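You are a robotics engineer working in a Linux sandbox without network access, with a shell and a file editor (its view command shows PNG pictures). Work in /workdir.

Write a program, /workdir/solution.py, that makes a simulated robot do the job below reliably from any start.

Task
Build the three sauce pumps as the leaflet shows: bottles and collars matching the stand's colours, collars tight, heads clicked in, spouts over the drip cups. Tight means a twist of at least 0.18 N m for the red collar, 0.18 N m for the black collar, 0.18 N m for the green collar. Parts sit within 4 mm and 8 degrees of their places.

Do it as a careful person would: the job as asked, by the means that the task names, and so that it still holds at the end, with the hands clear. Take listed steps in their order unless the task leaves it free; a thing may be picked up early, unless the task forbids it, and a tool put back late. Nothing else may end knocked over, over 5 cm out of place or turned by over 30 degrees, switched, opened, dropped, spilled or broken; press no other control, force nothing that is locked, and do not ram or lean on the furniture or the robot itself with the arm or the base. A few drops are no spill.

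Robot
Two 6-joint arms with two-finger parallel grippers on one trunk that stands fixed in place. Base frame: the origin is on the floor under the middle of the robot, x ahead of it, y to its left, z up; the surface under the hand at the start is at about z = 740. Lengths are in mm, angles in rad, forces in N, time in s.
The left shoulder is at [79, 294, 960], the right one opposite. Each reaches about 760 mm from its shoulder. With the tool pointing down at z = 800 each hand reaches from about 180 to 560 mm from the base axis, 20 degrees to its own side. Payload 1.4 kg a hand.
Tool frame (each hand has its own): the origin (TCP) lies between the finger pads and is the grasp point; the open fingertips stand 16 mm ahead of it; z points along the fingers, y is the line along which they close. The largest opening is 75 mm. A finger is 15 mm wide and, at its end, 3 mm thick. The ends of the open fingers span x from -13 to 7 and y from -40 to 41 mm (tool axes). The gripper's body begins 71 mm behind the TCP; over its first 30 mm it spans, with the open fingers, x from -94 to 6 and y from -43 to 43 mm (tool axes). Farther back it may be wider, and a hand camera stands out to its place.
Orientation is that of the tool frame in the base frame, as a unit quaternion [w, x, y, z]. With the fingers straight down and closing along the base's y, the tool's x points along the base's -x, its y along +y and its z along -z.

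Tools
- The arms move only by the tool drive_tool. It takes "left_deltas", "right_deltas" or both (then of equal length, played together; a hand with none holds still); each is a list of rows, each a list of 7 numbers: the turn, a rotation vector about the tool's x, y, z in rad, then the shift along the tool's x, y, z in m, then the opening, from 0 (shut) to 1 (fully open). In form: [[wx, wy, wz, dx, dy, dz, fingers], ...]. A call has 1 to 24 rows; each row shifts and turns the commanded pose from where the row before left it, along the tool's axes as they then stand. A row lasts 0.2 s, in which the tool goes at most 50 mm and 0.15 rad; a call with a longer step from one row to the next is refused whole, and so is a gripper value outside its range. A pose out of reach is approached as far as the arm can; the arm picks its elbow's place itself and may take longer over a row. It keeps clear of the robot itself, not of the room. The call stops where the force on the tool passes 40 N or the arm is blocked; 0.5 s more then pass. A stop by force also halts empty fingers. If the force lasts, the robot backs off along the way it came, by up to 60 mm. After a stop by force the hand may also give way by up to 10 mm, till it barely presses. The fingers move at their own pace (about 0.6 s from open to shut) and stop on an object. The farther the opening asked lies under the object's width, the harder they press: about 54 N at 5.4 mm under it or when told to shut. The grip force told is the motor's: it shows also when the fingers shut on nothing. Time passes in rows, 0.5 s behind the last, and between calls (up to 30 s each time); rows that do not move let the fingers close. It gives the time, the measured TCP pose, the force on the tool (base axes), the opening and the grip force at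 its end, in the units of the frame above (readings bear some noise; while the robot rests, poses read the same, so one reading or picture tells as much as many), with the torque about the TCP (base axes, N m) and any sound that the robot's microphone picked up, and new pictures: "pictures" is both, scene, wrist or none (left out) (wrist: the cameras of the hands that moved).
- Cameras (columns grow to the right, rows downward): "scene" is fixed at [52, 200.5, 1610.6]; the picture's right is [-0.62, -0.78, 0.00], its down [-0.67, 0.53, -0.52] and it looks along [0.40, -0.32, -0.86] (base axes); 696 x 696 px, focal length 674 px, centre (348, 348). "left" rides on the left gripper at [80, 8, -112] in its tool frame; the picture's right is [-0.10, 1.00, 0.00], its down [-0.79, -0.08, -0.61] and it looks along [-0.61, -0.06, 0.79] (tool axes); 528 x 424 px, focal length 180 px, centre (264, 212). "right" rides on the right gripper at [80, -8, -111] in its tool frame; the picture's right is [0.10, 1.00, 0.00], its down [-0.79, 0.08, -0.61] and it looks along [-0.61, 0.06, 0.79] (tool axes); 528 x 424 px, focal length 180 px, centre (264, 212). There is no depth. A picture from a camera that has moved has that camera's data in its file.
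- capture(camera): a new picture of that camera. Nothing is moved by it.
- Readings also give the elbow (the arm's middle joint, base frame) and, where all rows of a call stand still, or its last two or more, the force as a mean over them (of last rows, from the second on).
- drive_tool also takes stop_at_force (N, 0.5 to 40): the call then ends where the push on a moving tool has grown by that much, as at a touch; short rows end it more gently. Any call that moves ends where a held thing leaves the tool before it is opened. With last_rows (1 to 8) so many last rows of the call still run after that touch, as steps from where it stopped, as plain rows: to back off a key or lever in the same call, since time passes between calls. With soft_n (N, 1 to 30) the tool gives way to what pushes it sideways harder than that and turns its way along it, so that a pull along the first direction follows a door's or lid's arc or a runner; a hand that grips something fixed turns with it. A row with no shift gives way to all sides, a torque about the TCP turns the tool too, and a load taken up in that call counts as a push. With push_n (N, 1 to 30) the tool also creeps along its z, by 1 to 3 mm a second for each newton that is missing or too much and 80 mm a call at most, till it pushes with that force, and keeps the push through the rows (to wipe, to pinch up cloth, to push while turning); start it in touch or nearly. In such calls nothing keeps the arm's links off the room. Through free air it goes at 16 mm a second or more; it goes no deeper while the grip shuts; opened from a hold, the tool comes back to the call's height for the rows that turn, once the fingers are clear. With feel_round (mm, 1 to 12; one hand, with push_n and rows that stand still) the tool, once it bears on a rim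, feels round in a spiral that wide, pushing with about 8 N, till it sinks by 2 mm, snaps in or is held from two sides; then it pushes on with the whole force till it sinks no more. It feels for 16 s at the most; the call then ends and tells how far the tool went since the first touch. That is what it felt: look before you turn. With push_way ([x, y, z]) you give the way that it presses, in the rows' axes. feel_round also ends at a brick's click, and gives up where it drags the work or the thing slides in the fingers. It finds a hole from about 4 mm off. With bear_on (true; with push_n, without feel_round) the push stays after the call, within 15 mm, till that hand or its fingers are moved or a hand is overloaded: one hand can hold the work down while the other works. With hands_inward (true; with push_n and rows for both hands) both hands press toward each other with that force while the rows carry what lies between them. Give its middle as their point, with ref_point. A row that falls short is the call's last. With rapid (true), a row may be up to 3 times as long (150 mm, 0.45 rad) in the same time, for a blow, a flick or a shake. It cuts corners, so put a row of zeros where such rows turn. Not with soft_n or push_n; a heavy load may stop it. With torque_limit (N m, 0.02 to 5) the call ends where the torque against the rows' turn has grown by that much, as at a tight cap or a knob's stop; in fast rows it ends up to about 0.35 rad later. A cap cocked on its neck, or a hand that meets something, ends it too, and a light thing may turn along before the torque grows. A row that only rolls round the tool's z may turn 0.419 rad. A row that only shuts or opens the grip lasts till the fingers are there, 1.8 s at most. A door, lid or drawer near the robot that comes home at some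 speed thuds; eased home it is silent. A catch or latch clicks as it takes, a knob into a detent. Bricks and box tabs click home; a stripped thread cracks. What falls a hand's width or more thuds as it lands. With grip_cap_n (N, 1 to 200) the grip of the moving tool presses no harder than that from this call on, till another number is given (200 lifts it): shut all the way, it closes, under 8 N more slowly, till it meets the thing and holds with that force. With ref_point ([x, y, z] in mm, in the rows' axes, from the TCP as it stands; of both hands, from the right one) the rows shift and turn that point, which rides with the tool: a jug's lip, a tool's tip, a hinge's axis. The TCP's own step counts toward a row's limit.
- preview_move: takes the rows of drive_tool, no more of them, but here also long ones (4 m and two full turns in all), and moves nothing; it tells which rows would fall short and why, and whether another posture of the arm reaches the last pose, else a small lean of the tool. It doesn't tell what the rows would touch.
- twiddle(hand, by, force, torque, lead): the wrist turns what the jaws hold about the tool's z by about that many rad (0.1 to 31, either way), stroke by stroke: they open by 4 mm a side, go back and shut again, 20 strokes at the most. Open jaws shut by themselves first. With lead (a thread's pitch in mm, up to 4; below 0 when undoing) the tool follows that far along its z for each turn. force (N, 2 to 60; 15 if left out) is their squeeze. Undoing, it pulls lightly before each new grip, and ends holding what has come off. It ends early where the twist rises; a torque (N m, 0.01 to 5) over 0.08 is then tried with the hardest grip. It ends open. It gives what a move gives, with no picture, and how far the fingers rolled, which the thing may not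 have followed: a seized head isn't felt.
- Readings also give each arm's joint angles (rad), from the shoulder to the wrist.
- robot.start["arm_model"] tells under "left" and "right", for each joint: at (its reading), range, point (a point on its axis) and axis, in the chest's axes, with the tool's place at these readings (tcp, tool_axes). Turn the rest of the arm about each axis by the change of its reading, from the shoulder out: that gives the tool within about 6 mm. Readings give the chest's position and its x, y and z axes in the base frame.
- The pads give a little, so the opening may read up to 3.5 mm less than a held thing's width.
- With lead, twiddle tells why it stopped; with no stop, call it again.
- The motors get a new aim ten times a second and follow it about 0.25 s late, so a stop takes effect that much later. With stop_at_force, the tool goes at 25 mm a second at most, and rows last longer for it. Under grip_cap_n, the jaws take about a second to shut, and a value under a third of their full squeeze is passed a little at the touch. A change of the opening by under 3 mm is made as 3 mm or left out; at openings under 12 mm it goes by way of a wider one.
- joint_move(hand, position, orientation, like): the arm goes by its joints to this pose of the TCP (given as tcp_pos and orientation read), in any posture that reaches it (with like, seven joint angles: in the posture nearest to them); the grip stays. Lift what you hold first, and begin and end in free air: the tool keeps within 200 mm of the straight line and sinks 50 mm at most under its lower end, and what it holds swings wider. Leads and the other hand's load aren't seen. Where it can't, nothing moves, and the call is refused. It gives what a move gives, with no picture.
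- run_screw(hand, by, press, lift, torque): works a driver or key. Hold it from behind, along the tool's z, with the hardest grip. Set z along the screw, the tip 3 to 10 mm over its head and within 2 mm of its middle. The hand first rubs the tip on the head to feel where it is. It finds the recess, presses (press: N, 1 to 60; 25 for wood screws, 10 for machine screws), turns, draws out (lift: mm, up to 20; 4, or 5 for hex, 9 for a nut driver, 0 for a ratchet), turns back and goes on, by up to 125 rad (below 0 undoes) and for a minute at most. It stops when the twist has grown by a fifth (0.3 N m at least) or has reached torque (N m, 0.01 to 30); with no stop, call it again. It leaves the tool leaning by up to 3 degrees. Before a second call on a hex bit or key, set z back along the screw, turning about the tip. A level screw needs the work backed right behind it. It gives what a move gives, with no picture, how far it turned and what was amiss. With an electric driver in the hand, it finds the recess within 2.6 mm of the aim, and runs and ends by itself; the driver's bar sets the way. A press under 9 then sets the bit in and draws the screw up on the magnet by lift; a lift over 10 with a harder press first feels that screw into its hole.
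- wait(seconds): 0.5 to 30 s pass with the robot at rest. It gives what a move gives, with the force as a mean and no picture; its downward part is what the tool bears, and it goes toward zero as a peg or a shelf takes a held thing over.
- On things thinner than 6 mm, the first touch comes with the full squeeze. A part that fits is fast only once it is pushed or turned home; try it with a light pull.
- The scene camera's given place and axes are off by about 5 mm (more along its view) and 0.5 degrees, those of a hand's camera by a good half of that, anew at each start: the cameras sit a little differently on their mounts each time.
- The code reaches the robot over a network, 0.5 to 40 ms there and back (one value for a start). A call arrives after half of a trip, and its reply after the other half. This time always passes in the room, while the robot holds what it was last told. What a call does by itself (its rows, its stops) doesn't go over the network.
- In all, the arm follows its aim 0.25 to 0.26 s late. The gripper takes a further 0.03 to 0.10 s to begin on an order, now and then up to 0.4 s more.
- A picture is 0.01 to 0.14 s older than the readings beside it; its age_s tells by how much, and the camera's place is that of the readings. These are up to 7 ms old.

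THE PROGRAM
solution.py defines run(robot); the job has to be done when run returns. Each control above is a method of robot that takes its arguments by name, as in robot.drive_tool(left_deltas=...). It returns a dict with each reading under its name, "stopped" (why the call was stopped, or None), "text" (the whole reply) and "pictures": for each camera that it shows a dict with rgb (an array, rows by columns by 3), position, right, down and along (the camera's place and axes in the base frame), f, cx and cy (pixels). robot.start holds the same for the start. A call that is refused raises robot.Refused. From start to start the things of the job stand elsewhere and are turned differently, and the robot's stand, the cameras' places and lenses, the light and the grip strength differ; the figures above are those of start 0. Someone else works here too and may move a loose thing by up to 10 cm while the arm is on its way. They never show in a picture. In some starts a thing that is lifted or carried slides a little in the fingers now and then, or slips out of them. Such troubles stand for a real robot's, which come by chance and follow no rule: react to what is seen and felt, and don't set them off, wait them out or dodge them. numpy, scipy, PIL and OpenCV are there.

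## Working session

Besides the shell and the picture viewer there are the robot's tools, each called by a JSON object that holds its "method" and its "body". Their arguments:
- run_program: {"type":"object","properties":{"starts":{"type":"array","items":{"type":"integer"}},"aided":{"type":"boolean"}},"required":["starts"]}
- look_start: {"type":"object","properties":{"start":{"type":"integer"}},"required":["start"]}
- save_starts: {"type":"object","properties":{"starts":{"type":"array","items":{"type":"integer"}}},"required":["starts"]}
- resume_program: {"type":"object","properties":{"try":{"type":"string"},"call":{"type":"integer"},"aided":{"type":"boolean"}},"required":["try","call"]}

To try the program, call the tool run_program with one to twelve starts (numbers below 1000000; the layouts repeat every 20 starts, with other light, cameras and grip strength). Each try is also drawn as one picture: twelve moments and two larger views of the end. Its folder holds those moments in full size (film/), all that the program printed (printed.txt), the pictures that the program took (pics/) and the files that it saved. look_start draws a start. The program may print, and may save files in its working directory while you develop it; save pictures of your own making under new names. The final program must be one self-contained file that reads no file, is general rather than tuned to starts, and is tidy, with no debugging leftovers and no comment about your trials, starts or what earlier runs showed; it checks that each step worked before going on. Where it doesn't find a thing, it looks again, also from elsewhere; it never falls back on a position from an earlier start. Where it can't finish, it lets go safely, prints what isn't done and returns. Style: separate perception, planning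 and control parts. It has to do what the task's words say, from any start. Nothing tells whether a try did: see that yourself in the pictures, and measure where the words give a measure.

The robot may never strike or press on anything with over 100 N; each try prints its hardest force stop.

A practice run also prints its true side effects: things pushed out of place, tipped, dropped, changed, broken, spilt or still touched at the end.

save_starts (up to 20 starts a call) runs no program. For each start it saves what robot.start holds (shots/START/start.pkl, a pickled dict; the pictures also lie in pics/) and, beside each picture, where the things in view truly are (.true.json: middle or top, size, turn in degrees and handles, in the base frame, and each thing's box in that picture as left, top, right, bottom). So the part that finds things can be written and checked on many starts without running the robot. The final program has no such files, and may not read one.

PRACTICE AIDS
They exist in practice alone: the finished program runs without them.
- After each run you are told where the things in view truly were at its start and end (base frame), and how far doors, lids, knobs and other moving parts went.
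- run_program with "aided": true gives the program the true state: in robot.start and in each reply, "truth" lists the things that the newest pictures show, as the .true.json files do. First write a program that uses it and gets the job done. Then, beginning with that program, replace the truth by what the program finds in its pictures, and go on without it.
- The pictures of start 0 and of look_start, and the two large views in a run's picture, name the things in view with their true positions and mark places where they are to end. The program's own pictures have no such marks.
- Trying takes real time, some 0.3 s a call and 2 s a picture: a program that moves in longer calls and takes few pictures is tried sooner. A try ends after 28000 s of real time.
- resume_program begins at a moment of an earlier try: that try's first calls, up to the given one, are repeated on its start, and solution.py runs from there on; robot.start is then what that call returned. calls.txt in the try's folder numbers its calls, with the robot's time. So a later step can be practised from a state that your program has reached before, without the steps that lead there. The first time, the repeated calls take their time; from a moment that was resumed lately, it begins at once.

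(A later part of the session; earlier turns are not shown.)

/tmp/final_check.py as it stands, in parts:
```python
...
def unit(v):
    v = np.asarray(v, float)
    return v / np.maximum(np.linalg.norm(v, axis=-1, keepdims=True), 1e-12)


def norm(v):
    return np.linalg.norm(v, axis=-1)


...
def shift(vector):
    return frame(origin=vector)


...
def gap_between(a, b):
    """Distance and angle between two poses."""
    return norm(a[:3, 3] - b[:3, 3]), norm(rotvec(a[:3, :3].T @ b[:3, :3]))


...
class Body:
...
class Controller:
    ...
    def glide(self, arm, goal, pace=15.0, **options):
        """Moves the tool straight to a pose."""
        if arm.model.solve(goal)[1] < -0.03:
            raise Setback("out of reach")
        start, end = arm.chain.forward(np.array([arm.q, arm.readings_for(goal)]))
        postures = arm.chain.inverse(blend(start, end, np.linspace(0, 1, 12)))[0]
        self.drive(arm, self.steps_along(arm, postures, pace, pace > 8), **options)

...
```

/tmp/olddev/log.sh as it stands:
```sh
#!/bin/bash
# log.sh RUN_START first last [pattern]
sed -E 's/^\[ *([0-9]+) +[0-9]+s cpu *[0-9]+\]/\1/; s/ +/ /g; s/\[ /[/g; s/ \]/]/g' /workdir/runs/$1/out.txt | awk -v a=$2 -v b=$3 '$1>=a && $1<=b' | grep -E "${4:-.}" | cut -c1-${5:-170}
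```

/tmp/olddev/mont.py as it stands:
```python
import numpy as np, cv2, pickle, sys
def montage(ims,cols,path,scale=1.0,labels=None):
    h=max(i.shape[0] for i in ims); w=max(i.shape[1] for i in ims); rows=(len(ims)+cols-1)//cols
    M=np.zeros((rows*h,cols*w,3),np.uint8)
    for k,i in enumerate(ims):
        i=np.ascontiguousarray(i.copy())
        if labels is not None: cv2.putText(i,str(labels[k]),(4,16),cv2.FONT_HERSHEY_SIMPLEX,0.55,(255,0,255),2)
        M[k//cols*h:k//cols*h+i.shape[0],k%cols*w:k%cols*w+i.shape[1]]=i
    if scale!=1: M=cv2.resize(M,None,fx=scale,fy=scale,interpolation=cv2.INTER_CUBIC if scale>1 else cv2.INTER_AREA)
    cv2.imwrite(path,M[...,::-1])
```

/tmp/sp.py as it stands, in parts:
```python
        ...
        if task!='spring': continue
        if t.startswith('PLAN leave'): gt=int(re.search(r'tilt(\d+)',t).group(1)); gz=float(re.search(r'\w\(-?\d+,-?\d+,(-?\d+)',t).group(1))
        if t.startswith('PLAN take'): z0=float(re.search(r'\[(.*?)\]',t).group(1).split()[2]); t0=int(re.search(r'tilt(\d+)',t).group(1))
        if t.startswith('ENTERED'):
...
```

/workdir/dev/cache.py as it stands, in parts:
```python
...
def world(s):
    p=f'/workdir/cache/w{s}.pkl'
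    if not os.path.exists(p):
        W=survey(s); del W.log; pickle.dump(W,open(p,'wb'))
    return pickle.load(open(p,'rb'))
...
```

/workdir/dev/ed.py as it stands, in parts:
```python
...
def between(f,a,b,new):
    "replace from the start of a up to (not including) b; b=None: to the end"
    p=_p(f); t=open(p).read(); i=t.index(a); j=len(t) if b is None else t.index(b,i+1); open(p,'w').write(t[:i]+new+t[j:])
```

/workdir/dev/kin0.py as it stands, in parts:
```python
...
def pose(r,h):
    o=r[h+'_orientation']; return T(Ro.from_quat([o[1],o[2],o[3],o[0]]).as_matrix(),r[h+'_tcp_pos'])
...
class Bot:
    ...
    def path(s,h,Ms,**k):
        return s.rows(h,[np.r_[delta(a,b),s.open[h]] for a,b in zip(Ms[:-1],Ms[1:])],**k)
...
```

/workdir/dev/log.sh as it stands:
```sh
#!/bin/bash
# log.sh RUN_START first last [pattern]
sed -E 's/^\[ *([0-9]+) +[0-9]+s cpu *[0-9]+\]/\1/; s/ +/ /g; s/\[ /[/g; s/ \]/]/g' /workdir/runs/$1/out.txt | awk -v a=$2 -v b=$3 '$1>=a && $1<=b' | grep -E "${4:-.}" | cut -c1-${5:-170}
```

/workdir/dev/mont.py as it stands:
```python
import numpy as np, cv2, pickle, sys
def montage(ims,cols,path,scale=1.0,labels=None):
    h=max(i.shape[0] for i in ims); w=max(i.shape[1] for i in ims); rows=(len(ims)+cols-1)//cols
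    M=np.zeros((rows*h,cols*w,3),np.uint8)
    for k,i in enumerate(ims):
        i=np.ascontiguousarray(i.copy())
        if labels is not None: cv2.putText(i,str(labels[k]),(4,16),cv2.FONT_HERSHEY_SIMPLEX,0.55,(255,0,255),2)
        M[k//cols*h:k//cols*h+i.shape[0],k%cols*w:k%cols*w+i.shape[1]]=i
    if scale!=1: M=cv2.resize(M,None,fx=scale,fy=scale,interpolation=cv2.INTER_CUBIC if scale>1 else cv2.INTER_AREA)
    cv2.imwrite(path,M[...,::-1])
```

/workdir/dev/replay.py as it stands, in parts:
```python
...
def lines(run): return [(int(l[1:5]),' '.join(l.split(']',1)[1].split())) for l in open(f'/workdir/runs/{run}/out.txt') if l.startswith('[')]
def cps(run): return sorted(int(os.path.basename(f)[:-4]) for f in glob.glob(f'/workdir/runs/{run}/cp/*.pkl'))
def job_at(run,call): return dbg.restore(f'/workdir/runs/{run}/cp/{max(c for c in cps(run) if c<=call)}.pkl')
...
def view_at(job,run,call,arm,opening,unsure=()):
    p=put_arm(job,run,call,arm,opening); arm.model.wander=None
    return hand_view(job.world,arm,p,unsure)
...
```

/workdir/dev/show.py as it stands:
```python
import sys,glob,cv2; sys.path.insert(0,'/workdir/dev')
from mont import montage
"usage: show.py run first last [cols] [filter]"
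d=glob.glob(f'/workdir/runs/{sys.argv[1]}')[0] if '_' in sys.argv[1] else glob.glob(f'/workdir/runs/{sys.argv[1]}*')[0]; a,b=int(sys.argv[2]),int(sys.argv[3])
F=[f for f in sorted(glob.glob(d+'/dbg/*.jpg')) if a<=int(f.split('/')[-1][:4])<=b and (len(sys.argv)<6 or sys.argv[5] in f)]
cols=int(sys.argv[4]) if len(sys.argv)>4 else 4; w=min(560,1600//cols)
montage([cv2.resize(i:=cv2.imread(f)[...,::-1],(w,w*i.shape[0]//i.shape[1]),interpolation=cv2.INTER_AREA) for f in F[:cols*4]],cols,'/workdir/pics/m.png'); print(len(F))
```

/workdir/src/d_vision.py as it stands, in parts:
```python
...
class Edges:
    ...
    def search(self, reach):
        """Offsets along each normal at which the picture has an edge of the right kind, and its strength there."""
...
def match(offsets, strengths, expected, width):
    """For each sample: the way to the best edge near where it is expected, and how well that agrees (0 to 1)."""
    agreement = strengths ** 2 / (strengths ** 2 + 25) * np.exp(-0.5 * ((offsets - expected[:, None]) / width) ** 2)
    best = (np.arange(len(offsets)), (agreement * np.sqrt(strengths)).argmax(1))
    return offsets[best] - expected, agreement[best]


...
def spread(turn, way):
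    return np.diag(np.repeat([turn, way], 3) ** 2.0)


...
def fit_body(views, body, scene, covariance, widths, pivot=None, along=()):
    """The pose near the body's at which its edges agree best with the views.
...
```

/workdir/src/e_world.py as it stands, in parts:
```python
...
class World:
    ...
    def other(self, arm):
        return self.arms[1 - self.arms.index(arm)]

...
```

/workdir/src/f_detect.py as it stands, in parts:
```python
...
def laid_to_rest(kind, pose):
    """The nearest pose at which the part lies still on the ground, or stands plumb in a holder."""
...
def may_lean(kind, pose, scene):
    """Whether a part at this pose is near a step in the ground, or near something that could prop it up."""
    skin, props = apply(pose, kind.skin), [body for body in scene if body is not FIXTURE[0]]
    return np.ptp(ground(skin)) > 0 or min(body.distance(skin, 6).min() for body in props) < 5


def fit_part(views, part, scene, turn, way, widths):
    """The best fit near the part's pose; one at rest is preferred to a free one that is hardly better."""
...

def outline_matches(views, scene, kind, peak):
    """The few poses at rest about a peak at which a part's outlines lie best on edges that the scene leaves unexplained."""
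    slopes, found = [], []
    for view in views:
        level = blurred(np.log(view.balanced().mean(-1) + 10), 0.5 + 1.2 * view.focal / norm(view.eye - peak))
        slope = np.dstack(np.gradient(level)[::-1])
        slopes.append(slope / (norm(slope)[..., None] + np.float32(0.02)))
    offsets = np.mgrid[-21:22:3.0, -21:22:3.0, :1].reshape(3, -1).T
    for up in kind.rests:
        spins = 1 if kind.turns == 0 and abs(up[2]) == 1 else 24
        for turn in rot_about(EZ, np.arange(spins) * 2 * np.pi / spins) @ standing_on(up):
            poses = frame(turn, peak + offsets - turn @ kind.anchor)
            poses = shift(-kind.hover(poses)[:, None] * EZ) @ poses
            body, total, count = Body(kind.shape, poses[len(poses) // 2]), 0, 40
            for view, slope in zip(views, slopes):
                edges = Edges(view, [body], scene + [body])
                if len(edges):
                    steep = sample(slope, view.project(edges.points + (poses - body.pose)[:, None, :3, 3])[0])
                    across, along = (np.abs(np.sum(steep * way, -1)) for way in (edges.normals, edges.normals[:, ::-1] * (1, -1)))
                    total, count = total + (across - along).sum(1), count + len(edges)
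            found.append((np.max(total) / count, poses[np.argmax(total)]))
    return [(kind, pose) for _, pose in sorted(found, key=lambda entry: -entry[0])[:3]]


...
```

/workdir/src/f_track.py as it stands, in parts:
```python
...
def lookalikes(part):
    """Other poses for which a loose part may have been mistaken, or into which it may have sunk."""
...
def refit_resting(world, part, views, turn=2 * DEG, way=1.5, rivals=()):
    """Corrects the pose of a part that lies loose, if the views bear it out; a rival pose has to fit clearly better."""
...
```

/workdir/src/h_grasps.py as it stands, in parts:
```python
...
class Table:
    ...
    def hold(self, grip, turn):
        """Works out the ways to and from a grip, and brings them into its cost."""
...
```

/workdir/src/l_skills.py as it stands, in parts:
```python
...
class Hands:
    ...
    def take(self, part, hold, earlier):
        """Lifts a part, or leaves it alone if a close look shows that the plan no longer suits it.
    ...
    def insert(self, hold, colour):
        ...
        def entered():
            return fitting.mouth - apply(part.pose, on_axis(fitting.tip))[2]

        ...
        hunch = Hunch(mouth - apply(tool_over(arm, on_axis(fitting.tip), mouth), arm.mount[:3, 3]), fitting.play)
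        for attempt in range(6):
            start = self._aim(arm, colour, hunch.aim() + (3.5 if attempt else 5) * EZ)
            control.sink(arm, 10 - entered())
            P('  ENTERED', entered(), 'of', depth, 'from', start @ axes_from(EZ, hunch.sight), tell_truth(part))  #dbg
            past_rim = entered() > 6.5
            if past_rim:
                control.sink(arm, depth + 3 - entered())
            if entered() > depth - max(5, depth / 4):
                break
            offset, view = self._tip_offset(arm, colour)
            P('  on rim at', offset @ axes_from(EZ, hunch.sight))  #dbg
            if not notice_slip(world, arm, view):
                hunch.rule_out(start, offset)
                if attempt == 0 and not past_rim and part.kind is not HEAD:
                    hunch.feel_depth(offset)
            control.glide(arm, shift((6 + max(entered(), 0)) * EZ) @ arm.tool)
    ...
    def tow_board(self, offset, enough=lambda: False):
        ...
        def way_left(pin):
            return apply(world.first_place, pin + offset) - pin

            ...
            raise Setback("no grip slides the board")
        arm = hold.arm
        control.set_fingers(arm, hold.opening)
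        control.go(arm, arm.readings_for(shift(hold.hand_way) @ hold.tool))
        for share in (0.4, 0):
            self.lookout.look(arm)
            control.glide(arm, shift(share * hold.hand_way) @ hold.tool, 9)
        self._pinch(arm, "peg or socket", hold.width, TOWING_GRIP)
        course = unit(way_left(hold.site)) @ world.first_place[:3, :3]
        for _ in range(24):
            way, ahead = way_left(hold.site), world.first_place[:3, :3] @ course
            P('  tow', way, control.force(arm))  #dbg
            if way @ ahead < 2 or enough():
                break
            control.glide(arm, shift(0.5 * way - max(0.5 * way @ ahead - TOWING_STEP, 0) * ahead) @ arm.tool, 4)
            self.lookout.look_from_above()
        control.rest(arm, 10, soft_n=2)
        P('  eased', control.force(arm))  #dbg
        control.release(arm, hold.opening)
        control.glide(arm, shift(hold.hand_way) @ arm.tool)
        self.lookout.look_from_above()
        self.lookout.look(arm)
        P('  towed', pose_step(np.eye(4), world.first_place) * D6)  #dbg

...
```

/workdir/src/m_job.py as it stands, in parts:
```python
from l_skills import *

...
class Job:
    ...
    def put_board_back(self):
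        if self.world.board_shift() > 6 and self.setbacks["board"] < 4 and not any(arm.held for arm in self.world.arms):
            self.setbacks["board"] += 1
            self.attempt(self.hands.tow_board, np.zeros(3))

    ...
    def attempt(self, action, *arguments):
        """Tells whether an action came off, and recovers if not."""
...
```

```bash
cd /workdir && sed -i "s/if t.startswith('PLAN take'):/if t.startswith('PLAN take') and 'tilt' in t:/; s/if t.startswith('PLAN leave'):/if t.startswith('PLAN leave') and 'tilt' in t:/" /tmp/sp.py && python /tmp/sp.py
```

```text
0 15 14 first 13 fail 0
15 28 41 first 25 fail 6
28 50 82 first 64 fail 7
50 75 9 first 8 fail 0
75 100 8 first 8 fail 0
tilt 0 39 first 36 fail 1
tilt 1 57 first 51 fail 2
tilt 2 20 first 11 fail 1
tilt 3 10 first 5 fail 0
tilt 4 8 first 2 fail 4
tilt 5 1 first 0 fail 1
tilt 6 3 first 2 fail 0
tilt 7 2 first 0 fail 2
tilt 8 0 first 0 fail 0
(6, False, 40, 7.48, 40, [1], '044_start68', 961)
(4, True, 20, 17.79, 20, [3], '044_start71', 954)
(5, True, 40, 7.67, 40, [1], '044_start76', 745)
(5, True, 21, 17.8, 24, [6], '044_start76', 816)
(6, False, 31, 18.06, 30, [4], '044_start77', 809)
(5, True, 19, 17.6, 20, [2], '045_start92', 741)
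(4, True, 40, 7.72, 40, [1], '046_start120', 896)
(6, False, 20, 17.87, 20, [4], '046_start125', 888)
(6, False, 30, 18.14, 30, [2], '046_start136', 827)
(6, False, 21, 18.15, 20, [0], '046_start136', 913)
(6, False, 20, 17.97, 20, [4], '046_start136', 1000)
(6, False, 21, 17.05, 23, [4], '046_start136', 1116)
(6, False, 30, 17.73, 30, [1], '046_start138', 943)
(6, True, 70, -3.38, 21, [], '047_start140', 918)
(6, False, 49, 8.13, 50, [], '047_start143', 1034)
(6, False, 37, 17.63, 40, [18], '047_start143', 1134)
(6, True, 40, 17.69, 40, [3], '047_start144', 850)
(6, False, 19, 17.94, 20, [7], '047_start144', 978)
(6, False, 28, 17.91, 30, [5], '047_start153', 838)
(6, False, 20, 17.68, 20, [7], '047_start155', 746)
(5, True, 31, 17.92, 30, [2], '047_start157', 813)
```

```bash
cd /workdir && sed -n 1,330p src/h_grasps.py
```

```text
from g_paths import *

# ======================================================================================================================
# Planning: how a part is taken, and by way of which resting places it gets to its goal
# ======================================================================================================================

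PAD_X, FINGER_ROOM, WAYS_IN = -1.0, 6.0, np.array([40.0, 52, 65, 80, 95, 115])
REGRASP_COST, AWKWARD_COST, NO_WAY = 4.0, 16.0, 1e3
MOST_SKEW, DEEPEST = 28 * DEG, 13.0


@dataclass
class Grips:
    """A table of grips: the tool's pose in the part's frame, the width between the pads, and what speaks against it."""
    tools: np.ndarray
    widths: np.ndarray
    costs: np.ndarray
    sites: np.ndarray


def grip_sites(kind):
    """Places to pinch: the point, the closing directions, the width there and a cost."""
    def around(axis, count, span):
        return list(rot_about(axis, np.arange(count) * span / count) @ (EY if axis is not EY else EX))

    if kind.name == "drip cup":
        return [(on_axis(CUP_HEIGHT - 1), [EY], 2 * CUP_RADIUS, 0)]
    if kind.name == "bottle":
        return [(on_axis(z), [EY], 2 * BOTTLE_HALF, cost) for z, cost in ((68, 0), (54, 0.2), (36, 0.4))] + [
            (on_axis(BOTTLE_HEIGHT - 7), around(EZ, 6, np.pi / 2), 2 * NECK_RADIUS, 0.8)]
    if kind.name == "tube":
        return [(on_axis(z), [EY], 2 * TUBE_RADIUS, cost) for z, cost in ((106, 0), (111, 0.1), (115, 0.5), (80, 0.3))
                ] + [(on_axis(z), [EY], 8, cost) for z, cost in ((48, 1.0), (30, 1.5), (12, 2.0))]
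    if kind.name == "collar":
        return [(on_axis(z), [EY], 2 * COLLAR_RADIUS, cost) for z, cost in ((9, 0), (12, 0.6))]
    if kind.name == "spring":
        return [(on_axis(z), [EY], 2 * SPRING_RADIUS, cost) for z, cost in ((28, 0), (22, 0.1), (32, 0.5))]
    knob, spout = on_axis((STEM_HEIGHT + HEAD_HEIGHT) / 2), SPOUT_BEND - SPOUT_ROOT
    return ([(knob + z * EZ, around(EZ, 24, 2 * np.pi), 2 * KNOB_RADIUS, cost) for z, cost in ((1, 0), (-5, 0.6))] +
            [(knob + 10.5 * way, [EZ, -EZ], HEAD_HEIGHT - STEM_HEIGHT, 1.2) for way in (EY, -EY, -EX)] +
            [(SPOUT_ROOT + t * spout, around(unit(spout), 16, 2 * np.pi), 2 * SPOUT_RADIUS, cost)
             for t, cost in ((0.37, 0.6), (0.62, 1.4))] +
            [(on_axis(16), around(EZ, 12, 2 * np.pi), 2 * STEM_RADIUS, 1.0)])


def misses(kind, tools, points):
    """For each tool pose in a part's frame: whether these points on the hand stay out of the part."""
    placed = apply(tools, points)
    return kind.shape.distance(placed.reshape(-1, 3), 1).reshape(placed.shape[:2]).min(1) > -0.3


def make_grips(kind):
    rows = []
    for site, closings, width, cost in grip_sites(kind):
        for closing, (depth, extra) in itertools.product(closings, ((3, 0), (7, 0.1), (10.5, 0.4), (12.5, 1.2))):
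            start = -EZ if abs(closing[2]) < 0.9 else EY
            axes = rot_about(closing, np.arange(24 if kind.turns == 1 else 36) * (15 if kind.turns == 1 else 10) * DEG)
            axes = axes @ axes_from(start - closing * (start @ closing), closing)
            tools = frame(axes, site - axes @ (PAD_X, 0, depth))
            tools = tools[misses(kind, tools, np.vstack([GRIPPER.points(width + 0.5), GRIPPER.finger_points(width + 5)]))]
            fingers = np.vstack([GRIPPER.finger_points(width + gap) for gap in (1, 6, 12)])
            risks = sum(0.8 * ~misses(kind, tools @ shift(error), fingers) for error in 3 * np.array([EX, -EX, EZ]))
            rows += [(tool, width, cost + extra + risk, site) for tool, risk in zip(tools, risks)]
    return Grips(*map(np.array, zip(*rows)))


GRIP_TABLES = {}


def grips_of(kind):
    if kind.name not in GRIP_TABLES:
        GRIP_TABLES[kind.name] = make_grips(kind)
    return GRIP_TABLES[kind.name]


def symmetries(kind):
    """The motions in a part's own frame that leave it looking the same."""
    count = kind.turns or 30
    turns = upright(np.zeros(3), np.arange(count) * 2 * np.pi / count)
    flip = frame(rot(np.pi * EX), on_axis(SPRING_HEIGHT))
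    return np.concatenate([turns, turns @ flip]) if kind is SPRING else turns


@dataclass(eq=False)
class Berth:
    """A pose at which a part lies or may be let go; the straight way down to it is lift long.

    Where something guides the part, this way is the only one. An open berth is a free place on the board.
    """
    pose: np.ndarray
    lift: float = 25.0
    cost: float = 0.0
    guided: bool = False
    open: bool = False


@dataclass
class Hold:
    """One way to take a part from a berth or to leave it there.

    closing is the direction in the part that the pads will draw into line with themselves.
    """
    arm: ArmState
    berth: Berth
    tool: np.ndarray
    part_pose: np.ndarray
    width: float
    site: np.ndarray
    closing: np.ndarray
    hand_way: np.ndarray = None
    part_way: np.ndarray = None
    opening: float = 0.0


def posture_cost(arm, tools):
    q, room = arm.model.solve(tools)
    return np.where(room > 0.03, 1.5 * (1 - ramp(room, 0.03, 0.3)) ** 2, NO_WAY), q


def crowding(clearance):
    return np.where(clearance > 0.6, 1.5 * (1 - ramp(clearance, 0.6, 5)) ** 2, NO_WAY)


class Table:
    """What each grip costs one arm at one berth, for each of the part's symmetries."""

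    def __init__(self, router, arm, berth, grips):
        self.router, self.arm, self.berth, self.grips = router, arm, berth, grips
        self.part_poses = berth.pose @ router.symmetries
        self.costs = np.full((len(grips.tools), len(self.part_poses)), NO_WAY)
        grip, turn = np.nonzero(router.above_ground(berth, grips, self.part_poses))
        tools = self.part_poses[turn] @ grips.tools[grip]
        if len(tools):
            here, _ = posture_cost(arm, tools)
            above, _ = posture_cost(arm, shift(berth.lift * EZ) @ tools)
            slant = 1 + tools[:, 2, 2]
            hooked = 8 * ramp(np.abs(tools[:, 2, 1]), 0.25, 0.6) * berth.guided
            self.costs[grip, turn] = (here + 0.5 * above + berth.cost + 1.2 * slant + hooked + router.bad_memories(tools)
                                      + 0.8 * np.maximum(-tools[:, 2, 0], 0))
        self.screened, self.holds = np.zeros(self.costs.shape, bool), {}

    def best(self):
        return self.costs.min(1)

    def screen(self, grip, turn, rank):
        """Brings the room about the hand into the cost of a grip and of its rivals; rank is each one's cost elsewhere."""
        if not self.screened[grip, turn]:
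            total = np.where(self.screened, np.inf, self.costs + rank[:, None])
            total[grip, turn] = -1
            batch = np.argsort(total, axis=None)[:150]
            grips, turns = np.unravel_index(batch[total.ravel()[batch] < NO_WAY], total.shape)
            tools = self.part_poses[turns] @ self.grips.tools[grips]
            self.costs[grips, turns] += crowding(self.router.hand_clearance(tools, self.grips.widths[grips] + 5))
            self.screened[grips, turns] = True

    def hold(self, grip, turn):
        """Works out the ways to and from a grip, and brings them into its cost."""
        if (grip, turn) not in self.holds:
            pose = self.part_poses[turn]
            tool = pose @ self.grips.tools[grip]
            hold = Hold(self.arm, self.berth, tool, pose, self.grips.widths[grip], apply(pose, self.grips.sites[grip]),
                        tool[:3, 1])
            self.costs[grip, turn] += self.router.find_ways(hold)
            self.holds[grip, turn] = hold
        return self.holds[grip, turn]


def skewed_width(width, tools, closings):
    """How wide a part is for pads that stand askew to it."""
    return width + 14 * np.sin(angle_between(tools[..., :3, 1], closings))


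def hand_points(tools, openings):
    """Points on the hand at tool poses, each with its own opening."""
    side = np.zeros((len(GRIPPER.points(0)), 3))
    side[:2 * len(GRIPPER.finger_skin), 1] = np.repeat([0.5, -0.5], len(GRIPPER.finger_skin))
    local = GRIPPER.points(0) + np.reshape(openings, (-1, 1, 1)) * side
    return local @ np.swapaxes(tools[:, :3, :3], 1, 2) + tools[:, None, :3, 3]


def hand_clearances(tools, openings, bodies, ridges, bulk=3.0):
    """The room about the hand at tool poses. Its body, which lies farther from the tool's point, needs bulk more."""
    points = hand_points(tools, openings)
    thicker = np.where(np.arange(points.shape[1]) < 2 * len(GRIPPER.finger_skin), 0, bulk)
    room = (clearances(points, bodies, 9) - thicker).min(1)
    free = room > 0
    if free.any():
        openings = np.broadcast_to(openings, len(tools))[free]
        room[free] = np.minimum(room[free], ridge_clearances(tools[free], openings, ridges, 9, bulk - 1) - 1)
    return room


class Router:
    """Plans the grips and resting places by which one part gets to one of its goals.

    It shuns the tool poses that have failed. It plans as if the parts that it is ignoring were gone, and as if the
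    foreseen bodies were there.
    """

    def __init__(self, world, part, goals, random, failed=(), ignoring=(), foreseen=()):
        self.world, self.part, self.kind, self.goals, self.random = world, part, part.kind, goals, random
        self.failed, self.dead_ends = failed, []
        self.grips, self.symmetries = grips_of(part.kind), symmetries(part.kind)
        self.bodies = world.bodies([part, *ignoring]) + list(foreseen)
        self.ridges = ridges_of(self.bodies)
        self.loose = [b for b in self.bodies if isinstance(b, Part) and b.station is None]
        self.firm = [b for b in self.bodies if b not in self.loose]
        self.tables, self.ground_cache, self.stops = {}, {}, []

    def above_ground(self, berth, grips, part_poses):
        """Which grips keep the hand's outermost points above the part's own lowest level."""
        floor = 0.0 if berth.open else TABLE_Z
        key = (id(grips), *np.round(berth.pose[2, :3], 3), round(berth.pose[2, 3] - floor, 1))
        if key not in self.ground_cache:
            up = np.einsum("sj,gjk->gsk", part_poses[:, 2], grips.tools)
            lowest = (up[..., :3] @ GRIPPER.extremes.T).min(-1) + up[..., 3]
            tips = up[..., 3] + up[..., 2] * FINGERTIP - np.abs(up[..., 1]) * (grips.widths[:, None] / 2 + 5)
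            self.ground_cache[key] = np.minimum(lowest, tips) > floor + 0.5
        return self.ground_cache[key]

    def bad_memories(self, tools):
        """What it costs that these tool poses are like ones that have failed, or that lead nowhere."""
        def likeness(others, turn, way):
            return sum(np.exp(-norm(pose_step(other, tools) / np.repeat([turn, way], 3)) ** 2) for other in others)

        return 2.5 * likeness(self.failed, 0.35, 15) + 30 * likeness(self.dead_ends, 0.5, 40)

    def hand_clearance(self, tools, openings):
        return hand_clearances(tools, openings, self.bodies, self.ridges)

    def find_ways(self, hold):
        """Fills in how the open hand and the held part come and go; gives what that adds to the cost."""
        back, own = -hold.tool[:3, 2], Body(self.kind.shape, hold.part_pose)
        steps = np.array([0, 0.1, 0.25, 0.45, 0.7, 1])[:, None]

        def along(way, shares):
            tools = shift(shares * way) @ hold.tool
            posture, q = posture_cost(hold.arm, tools)
            return tools, posture.max() + crowding(link_clearances(hold.arm, q[[0, -1]], self.bodies, 15).min() - 6)

        def far_enough(direction):
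            """The shortest way after which the hand may open, shut or rise without meeting the part."""
            for way in WAYS_IN[:, None] * direction:
                tools = shift(way + np.outer((0, 0, 0, 15, 30, 45), EZ)) @ hold.tool
                if own.distance(hand_points(tools, (0, 25, 50, *[span + 10] * 3)).reshape(-1, 3), 12).min() > 10:
                    return [way]
            return []

        options, span = [], skewed_width(hold.width, hold.tool, hold.closing)
        for way, room in itertools.product(sum(map(far_enough, unit([back, back + EZ, EZ])), []), (FINGER_ROOM, 3)):
            opening = min(span + 2 * room, MAX_OPENING)
            tools, cost = along(way, steps)
            if cost < NO_WAY:
                cost += crowding(self.hand_clearance(tools, opening).min() + 0.5) + 0.1 * (FINGER_ROOM - room)
                cost += crowding(own.distance(hand_points(tools, opening).reshape(-1, 3), 9).min() + 1.5)
                options.append((cost, way, opening))
        hand_cost, hold.hand_way, hold.opening = min(options, key=lambda option: option[0], default=(NO_WAY, None, 0))
        if hand_cost >= NO_WAY:
            return NO_WAY
        options, skin = [], apply(hold.part_pose, self.kind.skin)
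        for extra, way in self.part_ways(hold):
            shares = np.linspace(0, 1, int(norm(way) / 7) + 2)[:, None]
            tools, cost = along(way, shares)
            room = self.hand_clearance(tools, hold.width) if cost < NO_WAY else np.zeros(1)
            if room.min() > 0.3:
                cost += max(min(room[0], 5) - room.min(), 0)
                if not hold.berth.guided:
                    swept = skin + (shares * way)[:, None]
                    firm, loose = (clearances(swept, bodies, 8).min(1) for bodies in (self.firm, self.loose))
                    cost += NO_WAY * (firm.min() < min(firm[0], 0) - 1.5 or firm[-1] < 4)
                    cost += 0.4 * np.clip(min(loose[0], 0) - 1 - loose.min(), 0, 6) + max(8 - firm[3:].min(), 0)
                options.append((cost + extra, way))
                if cost < 0.5:
                    break
        part_cost, hold.part_way = min(options, key=lambda option: option[0], default=(NO_WAY, None))
        return 0.3 * (hand_cost + part_cost) if part_cost < NO_WAY else NO_WAY

    def part_ways(self, hold):
        yield 0, hold.berth.lift * EZ
        if not hold.berth.guided and not hold.berth.open:
            sideways = circle_points(np.zeros(3), EZ, 1, 10)[0]
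            yield 1, 45 * unit(EZ - hold.tool[:3, 2])
            yield 2, 22 * unit(EZ - hold.tool[:3, 2])
            yield 2, 18 * EZ
            for length, rise in ((45, 30), (70, 22), (110, 22)):
                for way in sideways[np.argsort(sideways[:, 0])]:
                    yield 1.5 + length / 50, length * way + rise * EZ

    def table(self, arm, berth, grips):
        if (arm, berth, id(grips)) not in self.tables:
            self.tables[arm, berth, id(grips)] = Table(self, arm, berth, grips)
        return self.tables[arm, berth, id(grips)]

    def free_places(self, count, farthest=125):
        """Berths on the board at which the part may be put down."""
        rests = [up for up in self.kind.rests if up[2] > -0.9 or self.kind.turns == 1]
        rests = [up for up in rests if up[2] < 0.9 or self.kind.name not in ("tube", "head")]
        if self.part.pose[2, 2] > {"collar": -0.7, "bottle": 0.7}.get(self.kind.name, 2):
            rests = rests[:1]
        spots = np.c_[self.random.uniform((-135, -335), (farthest, 335), (1500, 2)), np.zeros(1500)]
        spots = spots[ground(spots) == 0]
        turns = np.array([standing_on(up) for up in rests])[np.arange(len(spots)) % len(rests)]
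        turns = rot_about(EZ, self.random.uniform(0, 2 * np.pi, len(spots))) @ turns
        poses = frame(turns, spots - turns @ self.kind.shape.centre)
        corners = apply(poses, self.kind.corners)
        poses = shift(-corners[..., 2].min(1)[:, None] * EZ) @ poses
        poses = poses[(np.abs(corners[..., :2]) < BOARD_HALF - 8).all((1, 2))]
        outline = apply(poses, self.kind.skin[::4])
        room = np.minimum.reduce([body.distance(outline.reshape(-1, 3), 40) for body in self.bodies[1:]])
        room = room.reshape(len(poses), -1).min(1)
        unsteady = 1.5 * (poses[:, 2, 2] < -0.9) + 2.5 * (poses[:, 2, 2] < 0.9) * (self.kind is SPRING)
        return [Berth(poses[k], cost=0.02 * (40 - room[k]) + unsteady[k], open=True)
                for k in np.argsort(-room * self.random.uniform(0.6, 1, len(room)))[:count] if room[k] > 8]

    def _cheapest(self, grips, arms, first):
        """The cheapest chain of (table, grip, each grip's cost elsewhere) as far as the tables know, and its cost."""
        def lowest(entries):
            costs = np.array([cost for cost, _ in entries])
            return costs.min(0), [entries[k][1] for k in costs.argmin(0)]

        def onward(arm, table_of, stop_costs):
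            entries = [(table_of(goal).best(), (goal, None)) for goal in self.goals]
            entries += [(table_of(stop).best() + cost, (stop, rest)) for stop, (cost, rest) in stop_costs.items()]
            return lowest(entries)

        def leaving(berth, ahead):
            options = []
            for arm, (cost, links) in ahead.items():
                rank = cost + self.grips.costs
                total = self.table(arm, berth, self.grips).best() + rank
```

```bash
cd /workdir && for a in "047_start155 655 686" "047_start144 890 916" "046_start136 915 942" "044_start77 715 744"; do echo "== $a"; dev/log.sh $a 'PLAN|slip|in hand|ENTERED|TASK|truth|shut|at grip|refit' 190; done
```

```text
== 047_start155 655 686
658 TASK spring black place
658 PLAN take spring [-54.68 -215.99 17.68] 2.29 r(-56,-218,38 w14 tilt20) r(53,3,160 w14 tilt20)
662 refit spring [-4.79 1.54 -0.01 -0.71 -0.99 0.97] 33 0.86
662 truth | true-est [0.39 0.98 -0.65] tilt 0 (est 5) yaw 54.0 age 0
665 refit spring [-0.68 2.54 -0.2 -0.38 -0.42 -1.07] 36 0.74
665 at grip [-0.34 2.51 -0.2 1.32 0.72 -2.27] [0.4 -0.7 1.7]
668 shut 12.6 13.7 25.1
669 in hand spring [0. -0.04 0. -0.36 -0.05 -0.24]
671 slip? 9 0.52 11 0.84 3.36
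671 PLAN leave spring [-60.73 -223.34 60.24] 1.65 r(54,2,160 w14 tilt20)
674 slip? 9 0.28 12 0.51 2.35
685 ENTERED -1.21 of 16.0 from [0.38 0.53 5.69] | true-est [0.48 -2.37 2.89] tilt 7 (est 1) yaw -48.0 age 1
686 slip? 8 0.28 12 0.77 4.19
== 047_start144 890 916
894 refit spring [-5.2 -0.21 0. 0.12 -1.35 1.18] 32 0.89
894 truth | true-est [-0.39 1.28 -1.12] tilt 0 (est 5) yaw 34.0 age 0
897 refit spring [-1.62 2.85 -0.28 -0.51 -0.32 -0.34] 35 0.78
897 at grip [-1.73 3.24 -0.46 0.58 0.24 -2.36] [-0.4 -0.4 0.8]
900 shut 12.5 13.7 26.8
901 in hand spring [-0.19 0.59 -0.07 0.21 0.19 0.13]
903 slip? 10 0.38 11 0.86 2.81
903 PLAN leave spring [58.12 -160.18 60.39] 1.34 r(55,-78,161 w14 tilt19)
906 slip? 11 0.13 15 0.59 5.28
915 ENTERED 1.14 of 16.0 from [0.05 -0.28 3.68] | true-est [0.15 0.7 5.25] tilt 7 (est 1) yaw -95.0 age 1
916 slip? 9 0.46 8 0.53 1.14
== 046_start136 915 942
918 refit spring [0.61 4.05 0.01 -1. 0.14 0.65] 32 0.88
918 truth | true-est [0.43 -0.01 -0.62] tilt 0 (est 4) yaw 77.0 age 0
921 refit spring [1.09 2.6 -0.04 -0.41 0.38 -0.71] 31 0.78
921 at grip [1.37 2.35 0.09 1.77 0.17 -1.73] [-0.1 0.3 1.4]
924 shut 12.9 13.7 22.4
925 in hand spring [-0.08 0.1 -0.03 -0.1 0.19 -0.08]
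927 slip? 11 0.47 12 0.91 2.49
927 PLAN leave spring [-28.39 178.69 59.17] 1.22 r(55,-80,161 w14 tilt20)
930 slip? 10 0.48 13 0.89 7.54
941 ENTERED 0.57 of 16.0 from [-0.78 0.98 4.73] | true-est [0.87 1.63 5.68] tilt 4 (est 2) yaw -175.0 age 1
942 slip? 10 0.48 11 0.83 1.62
== 044_start77 715 744
717 TASK spring black place
717 PLAN take spring [70.23 -192.79 18.06] 2.33 r(68,-197,38 w14 tilt30) r(52,4,159 w14 tilt30)
721 refit spring [0.09 0. -0. 0.02 -0.36 -0.05] 31 0.96
721 truth | true-est [-0.25 0.15 -0.01] tilt 0 (est 0) yaw 83.0 age 0
724 refit spring [-3.31 1.17 -0.01 -0.33 -0.96 0.01] 32 0.94
724 at grip [-3.55 1.26 -0.09 -0.31 -0.5 0.54] [5.9 -3.7 -3.2]
727 shut 12.9 13.7 24.4
728 in hand spring [0.01 -0.59 0. -0.31 0.15 -0.23]
730 slip? 15 0.65 13 0.89 1.85
730 PLAN leave spring [69.77 -194.48 60.32] 1.6 r(52,4,159 w14 tilt31)
733 slip? 13 0.32 8 0.86 5.13
743 ENTERED 1.37 of 16.0 from [-0.33 0.1 5.65] | true-est [-2.03 -0.71 7.48] tilt 4 (est 2) yaw -27.0 age 2
744 slip? 13 0.21 8 0.79 3.43
```

```bash
cd /workdir && sed -n 222,272p src/f_detect.py; sed -n 300,383p src/f_detect.py; python dev/show.py 047_start155 660 676 5; cp pics/m.png pics/m2.png; python dev/show.py 047_start144 890 908 5
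```

```text
    worths = np.array([worth(view) for view in views])
    return [views[k] for k in np.argsort(-worths)[:count] if worths[k] > 0]


def laid_to_rest(kind, pose):
    """The nearest pose at which the part lies still on the ground, or stands plumb in a holder."""
    pose = turned(pose, rot_between(kind.nearest_rest(pose), EZ), apply(pose, kind.anchor))
    hover = kind.hover(pose)
    if kind is TUBE and pose[2, 2] > 0.9 and norm(IN_RACK - pose[:3, 3]).min() < 9:
        return shift((IN_RACK[0, 2] - pose[2, 3]) * EZ) @ pose
    return shift(-hover * EZ) @ pose if hover < 4 else pose


def standing_on(up):
    """A turn after which this direction points up."""
    return rot_between(up, EZ) if up[2] > -0.9 else rot(np.pi * EX)


def flipped(kind, pose):
    return turned(pose, rot(np.pi * pose[:3, 0]), apply(pose, kind.shape.centre if kind is TUBE else kind.anchor))


def spun(pose, count):
    """The pose turned about its own axis, in so many steps all round."""
    return pose @ upright(np.zeros(3), np.arange(1, count) * 2 * np.pi / count)


def plausibility(kind, fit):
    """The support of a fit, less much if the part is sunk in the ground, or is made to stand and is upside down."""
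    return fit.support - 0.25 * (kind.stands and fit.pose[2, 2] < -0.5) - 0.4 * ramp(-kind.hover(fit.pose), 3, 10)


def may_lean(kind, pose, scene):
    """Whether a part at this pose is near a step in the ground, or near something that could prop it up."""
    skin, props = apply(pose, kind.skin), [body for body in scene if body is not FIXTURE[0]]
    return np.ptp(ground(skin)) > 0 or min(body.distance(skin, 6).min() for body in props) < 5


def fit_part(views, part, scene, turn, way, widths):
    """The best fit near the part's pose; one at rest is preferred to a free one that is hardly better."""
    free = fit_body(views, part, scene, spread(turn, way), widths)
    resting = laid_to_rest(part.kind, free.pose)
    if gap_between(resting, free.pose)[1] > 2.5 * turn:
        return free
    level = fit_body(views, Body(part.shape, resting), scene, np.diag(np.r_[0.004, 0.004, turn, way, way, 0.4] ** 2),
                     widths[-3:])
    level.support += 0.03
    return free if free.support > level.support + (0 if may_lean(part.kind, level.pose, scene) else 0.09) else level


        fit = fit_part(near, Part(kind, pose), scene, 0.2, 4, (3, 1.5, 1, 0.7))
        return 2 * plausibility(kind, fit) + cloud.likeness(kind, fit.pose), fit, kind

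    near, rivals = best_views(views, Part(*options[0]), 7), options + [(options[0][0], flipped(*options[0]))]
    rivals += [(kind, turn) for kind, pose in rivals if kind is HEAD for turn in spun(pose, 2)]
    results = [judged(*rival) for rival in rivals]
    if max(merit for merit, _, _ in results) < SURE_MERIT:
        kinds = dict.fromkeys(kind for kind, _ in options if kind is not SPRING)
        results += [judged(*rival) for kind in kinds for rival in outline_matches(near, scene, kind, peak)]
    return max(results, key=lambda result: result[0])


def is_credible(world, cloud, part, fit, merit):
    """Whether a part that has been fitted is taken to be there; more is asked where one was sought in vain before."""
    kind, skin = part.kind, apply(part.pose, part.kind.skin)
    doubts = sum(norm(part.middle - place) < 15 for place in world.doubted)
    known = any((other.distance(apply(part.pose, kind.core), 1) < 0).mean() > 0.35
                for other in world.parts if other.kind.material == kind.material)
    afloat = kind.hover(part.pose) > 30 and min(body.distance(skin, 9).min() for body in world.bodies()) > 6
    plain = kind is SPRING and cloud.likeness(kind, part.pose) < 0.3
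    return merit > 1 + 0.15 * doubts and fit.support > 0.3 and not (known or afloat or plain)


def find_parts(world, views, wanted, low, high):
    """Adds to the world those of the wanted kinds, all of one material, that the views show; the surest first."""
    def consider(merit, fit, kind):
        part = Part(kind, fit.pose)
        part.faint = merit < SURE_MERIT
        part.debug = (merit, fit.support, fit.count, [])  #dbg
        if kind in wanted and is_credible(world, cloud, part, fit, weighed(merit, fit)):
            world.parts.append(part)
            wanted.remove(kind)
            cloud.clear(part, 6)
            P('  found', part.kind, part.middle, 'up', part.pose[2, 2], np.array(part.debug[:2]) * 10, fit.count, tell_truth(part))  #dbg
        else:  #dbg
            world.rejected.append(part)  #dbg

    def weighed(merit, fit):
        return merit + min(fit.merit / 300, 0.3)

    wanted, faint, random = list(wanted), [], np.random.default_rng(0)
    cloud = Cloud([Evidence(view, world.bodies()) for view in views], wanted[0].material, low, high, 4.0)
    for body in world.bodies():
        cloud.clear(body, 0)
    groups = [([option for kind in dict.fromkeys(wanted) for option in cloud.matches(kind, peak, random)], peak)
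              for peak in cloud.peaks(wanted[0].thickness, 7 + 2 * len(wanted))]
    while wanted and groups:
        groups = [(sorted(((cloud.likeness(kind, pose), kind, pose) for _, kind, pose in options if kind in wanted),
                          key=lambda option: -option[0]), peak) for options, peak in groups]
        groups = sorted((group for group in groups if group[0]), key=lambda group: group[0][0][0])
        if not groups or groups[-1][0][0][0] < -0.15:
            break
        options, peak = groups.pop()
        options = [option[1:] for option in options[:4] if option[0] > options[0][0] - 0.25]
        result = best_match(views, world.bodies(), cloud, options, peak)
        if result[0] < SURE_MERIT:
            faint.append(result)
        else:
            consider(*result)
    for result in sorted(faint, key=lambda result: -weighed(*result[:2])):
        consider(*result)


def find_racked_tubes(world, views):
    """Tubes that hang in the rack hardly stand out from the table behind them, so each hole is tried by outlines."""
    for tube in (Part(TUBE, upright(place)) for place in IN_RACK):
        near = best_views(views, tube, 7)
        if near and TUBE in world.missing() and all(norm(part.middle - tube.middle) > 20 for part in world.parts):
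            fit = fit_part(near, tube, world.bodies(), 0.03, 1, (2, 1, 0.7))
            if fit.count > 120 and fit.support > 0.42:
                world.parts.append(Part(TUBE, fit.pose))
                world.parts[-1].debug = (2, fit.support, fit.count, [])  #dbg
                P('  found racked', tube.middle, fit.support)  #dbg


def find_missing(world, views, low, high, names=tuple(FITTINGS)):
    """Adds to the world the missing parts, of these names, that the views show between two corners."""
    if TUBE.name in names:
        find_racked_tubes(world, views)
    for name in ("bottle", "drip cup", "collar", "tube", "spring"):
        missing = [kind for kind in world.missing() if kind.name in names]
        missing = [kind for kind in missing if kind.name == name or (name, kind) == ("tube", HEAD)]
        for material in dict.fromkeys(kind.material for kind in missing):
            find_parts(world, views, [kind for kind in missing if kind.material == material], low, high)
5
5
```

View /workdir/pics/m2.png

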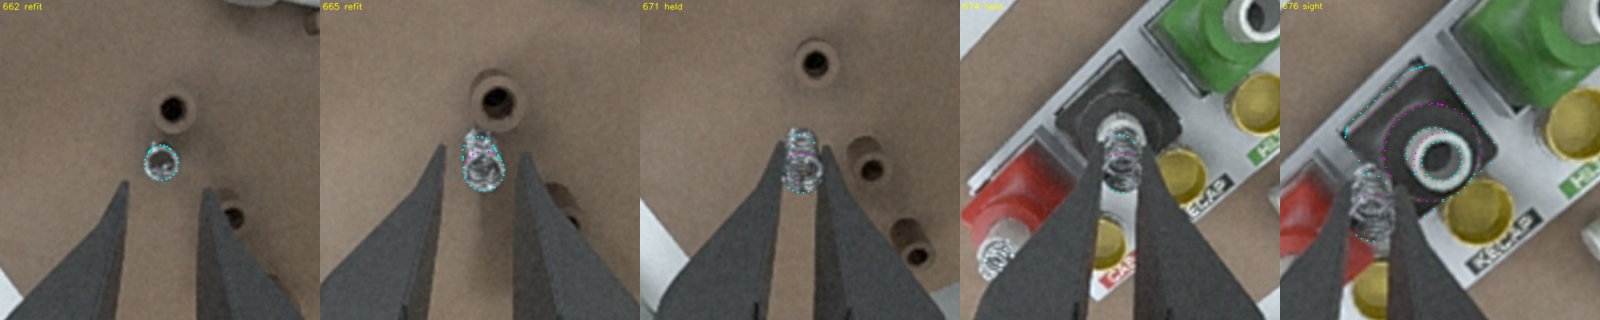

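View /workdir/pics/m.png

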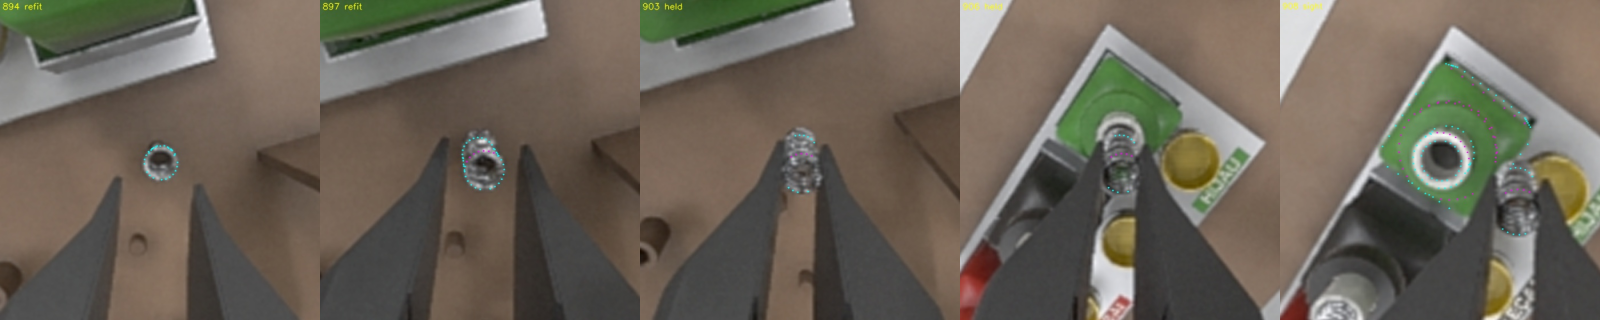

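```bash
cd /workdir && cat > dev/tilts.py <<'E'
import glob,re,os,collections,sys
import numpy as np
R=collections.defaultdict(list)
for r in sorted(sum((glob.glob(f'/workdir/runs/{p}*') for p in sys.argv[1:]),[])):
    L=[(int(l[1:5]),' '.join(l.split(']',1)[1].split())) for l in open(r+'/out.txt') if l.startswith('[')]
    for i,(c,t) in enumerate(L):
        m=re.match(r'truth \| true-est \[(.*?)\] tilt (\d+) \(est (\d+)\).*age (\d+)',t)
        if m and int(m.group(4))<2:
            kind=re.search(r'refit (.*?) \[',next(s for _,s in L[i::-1] if s.startswith('refit'))).group(1).split()[-1]
            a,b=int(m.group(2)),int(m.group(3))
            if kind=='spring': a,b=min(a,180-a),min(b,180-b)
            R[kind,'upright' if a<3 else 'inverted' if a>177 else 'other'].append((abs(a-b),np.linalg.norm(np.array(m.group(1).split(),float)),a,b,os.path.basename(r)[:3]+'_'+r.split('start')[1],c))
for k in sorted(R):
    v=R[k]; e=np.array([x[0] for x in v]); print(k,len(v),'>=3:',(e>=3).sum(),'>=6:',(e>=6).sum(),'pos',np.percentile([x[1] for x in v],[50,90,100]).round(1),[x[2:] for x in v if x[0]>=(3 if k[1]!='other' else 6)][:7])
E
python dev/tilts.py 044 045 046 047
```

```text
('bottle', 'other') 15 >=3: 0 >=6: 0 pos [ 1.2  4.1 64.4] []
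('bottle', 'upright') 155 >=3: 0 >=6: 0 pos [  1.7  24.3 114.5] []
('collar', 'other') 6 >=3: 0 >=6: 0 pos [ 1.  11.5 20.9] []
('collar', 'upright') 115 >=3: 5 >=6: 4 pos [ 0.6 19.5 65.4] [(0, 178, '044_67', 415), (0, 178, '044_67', 420), (0, 175, '044_71', 586), (0, 173, '044_71', 590), (0, 3, '046_127', 549)]
('cup', 'other') 48 >=3: 10 >=6: 1 pos [1.6 2.1 3.3] [(7, 13, '044_79', 138)]
('cup', 'upright') 124 >=3: 6 >=6: 0 pos [  0.5   8.4 110.5] [(0, 3, '045_86', 171), (0, 4, '045_94', 64), (0, 4, '046_129', 187), (0, 4, '046_129', 192), (0, 4, '046_131', 141), (0, 3, '047_149', 148)]
('head', 'other') 179 >=3: 21 >=6: 15 pos [  1.5  98.2 424. ] [(90, 4, '044_60', 866), (3, 90, '044_61', 729), (92, 86, '044_72', 987), (3, 90, '044_72', 1077), (3, 86, '044_76', 863), (3, 91, '044_76', 913), (3, 89, '044_76', 917)]
('head', 'upright') 10 >=3: 10 >=6: 10 pos [259.2 397.8 438. ] [(0, 90, '044_69', 969), (0, 90, '044_69', 993), (0, 90, '044_69', 1086), (0, 90, '044_69', 1189), (0, 92, '045_88', 1293), (0, 90, '045_97', 927), (0, 90, '046_125', 1186)]
('spring', 'other') 31 >=3: 6 >=6: 2 pos [  1.6  91.7 102.9] [(90, 81, '045_88', 121), (90, 84, '045_88', 146)]
('spring', 'upright') 148 >=3: 18 >=6: 2 pos [  0.7  86.5 137. ] [(0, 4, '044_67', 848), (0, 4, '044_71', 897), (0, 4, '044_76', 755), (0, 7, '044_76', 759), (0, 4, '044_79', 769), (0, 4, '045_86', 783), (0, 4, '045_92', 674)]
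('tube', 'other') 192 >=3: 4 >=6: 2 pos [  1.   42.2 100.8] [(89, 83, '044_68', 63), (97, 104, '046_137', 276)]
('tube', 'upright') 27 >=3: 0 >=6: 0 pos [  0.8 123.8 133.5] []
```

```bash
cd /workdir && dev/e <<'E'
between('f_detect','def fit_part(','def outline_matches','''def fit_part(views, part, scene, turn, way, widths):
    """The best fit near the part's pose; one at rest is preferred to a free one that is hardly better.

    A spring that stands rights itself, and its ragged end would pass for a lean.
    """
    free = fit_body(views, part, scene, spread(turn, way), widths)
    resting = laid_to_rest(part.kind, free.pose)
    if gap_between(resting, free.pose)[1] > max(2.5 * turn, 12 * DEG):
        return free
    level = fit_body(views, Body(part.shape, resting), scene, np.diag(np.r_[0.004, 0.004, turn, way, way, 0.4] ** 2),
                     widths[-3:])
    level.support += 0.03
    on_end = part.kind is SPRING and abs(resting[2, 2]) > 0.9
    lead = 0.35 if on_end else 0 if may_lean(part.kind, level.pose, scene) else 0.09
    return free if free.support > level.support + lead else level


''')
sub('l_skills','''            if entered() > depth - max(5, depth / 4):''','''            if entered() > depth - (2 if part.kind in (SPRING, HEAD) else max(5, depth / 4)):''')
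sub('l_skills','''        course = unit(way_left(hold.site)) @ world.first_place[:3, :3]
''','''        course, aside = unit(way_left(hold.site)) @ world.first_place[:3, :3], np.zeros(3)
''')
sub('l_skills','''            control.glide(arm, shift(0.5 * way - max(0.5 * way @ ahead - TOWING_STEP, 0) * ahead) @ arm.tool, 4)
''','''            before, aside = aside, way - (way @ ahead) * ahead
            step = min(0.5 * way @ ahead, TOWING_STEP) * ahead + 0.6 * aside + 2 * (aside - before)
            control.glide(arm, shift(step) @ arm.tool, 4)
''')
sub('m_job','''self.attempt(self.hands.tow_board, np.zeros(3))''','''self.attempt(self.hands.tow_board, np.zeros(3), lambda: norm(self.world.first_place[:2, 3]) < 2)''')
E
cat > dev/rest_replay.py <<'E'
"replays the two looks of take(): tilt estimated vs true"
from replay import *
import collections
want=sys.argv[1].split(','); R=collections.defaultdict(list)
for r in sorted(sum((glob.glob(f'/workdir/runs/{p}*') for p in sys.argv[2:]),[])):
    run=os.path.basename(r); L=lines(run); C=cps(run)
    for i,(c,t) in enumerate(L):
        if not(t.startswith('TASK') and t.endswith('place')) or c not in C or not any(k in t for k in want): continue
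        T=L[i+1:i+40]
        m=re.search(r'PLAN take.*?\[(.*?)\] \S+ (\w)\(.*?w(\d+)',T[0][1])
        if not m: continue
        mid=np.array(m.group(1).split(),float); first=lambda p:next(((k,s) for k,s in T if s.startswith(p)),(9999,''))
        (c1,tr),c2=first('truth'),first('at grip')[0]; tm=re.search(r'tilt (\d+) .*age 0',tr)
        if max(c1,c2)==9999 or not tm or any(s.startswith(('SETBACK','PLAN')) for k,s in T[1:] if k<=c2): continue
        job=job_at(run,c); w=job.world; part=min(w.parts,key=lambda p:norm(p.middle-mid)); arm=w.arms[m.group(2)=='r']
        if norm(part.middle-mid)>1: continue
        w.other(arm).q=HOME
        try:
            f1=refit_resting(w,part,[view_at(job,run,c1,arm,int(m.group(3))+12,[part])],4*DEG,2.5,lookalikes(part))
            f2=refit_resting(w,part,[view_at(job,run,c2,arm,int(m.group(3))+12,[part])])
        except (KeyError,AssertionError) as e: continue
        a,b=int(tm.group(1)),np.degrees(np.arccos(np.clip(part.pose[2,2],-1,1)))
        if part.kind is SPRING: a,b=min(a,180-a),min(b,180-b)
        R[part.kind.name,a<3].append((abs(a-b),a,round(b),run[:3]+run[9:],c1,round(f1.support,2),round(f2.support,2)))
for k in sorted(R):
    v=R[k]; print(k,len(v),'support',np.percentile([x[-2] for x in v],[0,5,50]),np.percentile([x[-1] for x in v],[0,5,50]),[x[1:] for x in v if x[0]>2.5])
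E
cd dev && time python rest_replay.py cup,spring,collar,tube 045 046 047
```

```text
('collar', False) 2 support [0.53 0.53 0.57] [0.33 0.34 0.44] [(20, 23, '04586', 565, np.float64(0.53), np.float64(0.33))]
('collar', True) 75 support [0.46 0.55 0.86] [0.25 0.43 0.77] []
('drip cup', False) 31 support [0.69 0.7  0.91] [0.57 0.59 0.81] [(28, 31, '04593', 129, np.float64(0.83), np.float64(0.7)), (7, 10, '04595', 106, np.float64(0.72), np.float64(0.6)), (28, 31, '047153', 87, np.float64(0.82), np.float64(0.71))]
('drip cup', True) 76 support [0.68 0.77 0.94] [0.03 0.61 0.89] []
('head', False) 5 support [0.48 0.49 0.58] [0.53 0.54 0.6 ] []
('spring', False) 6 support [0.62 0.62 0.69] [0.55 0.56 0.6 ] []
('spring', True) 100 support [0.03 0.52 0.74] [0.03 0.48 0.71] [(0, 3, '046137', 1079, 0.03, 0.03)]
('tube', False) 79 support [0.45 0.51 0.77] [0.33 0.44 0.69] [(87, 83, '046120', 372, np.float64(0.77), np.float64(0.68)), (77, 82, '047143', 504, np.float64(0.45), np.float64(0.45)), (83, 88, '047146', 314, np.float64(0.58), np.float64(0.56))]
('tube', True) 19 support [0.49 0.54 0.64] [0.48 0.54 0.69] []
real	1m42.981s
user	1m35.156s
sys	0m2.092s
```

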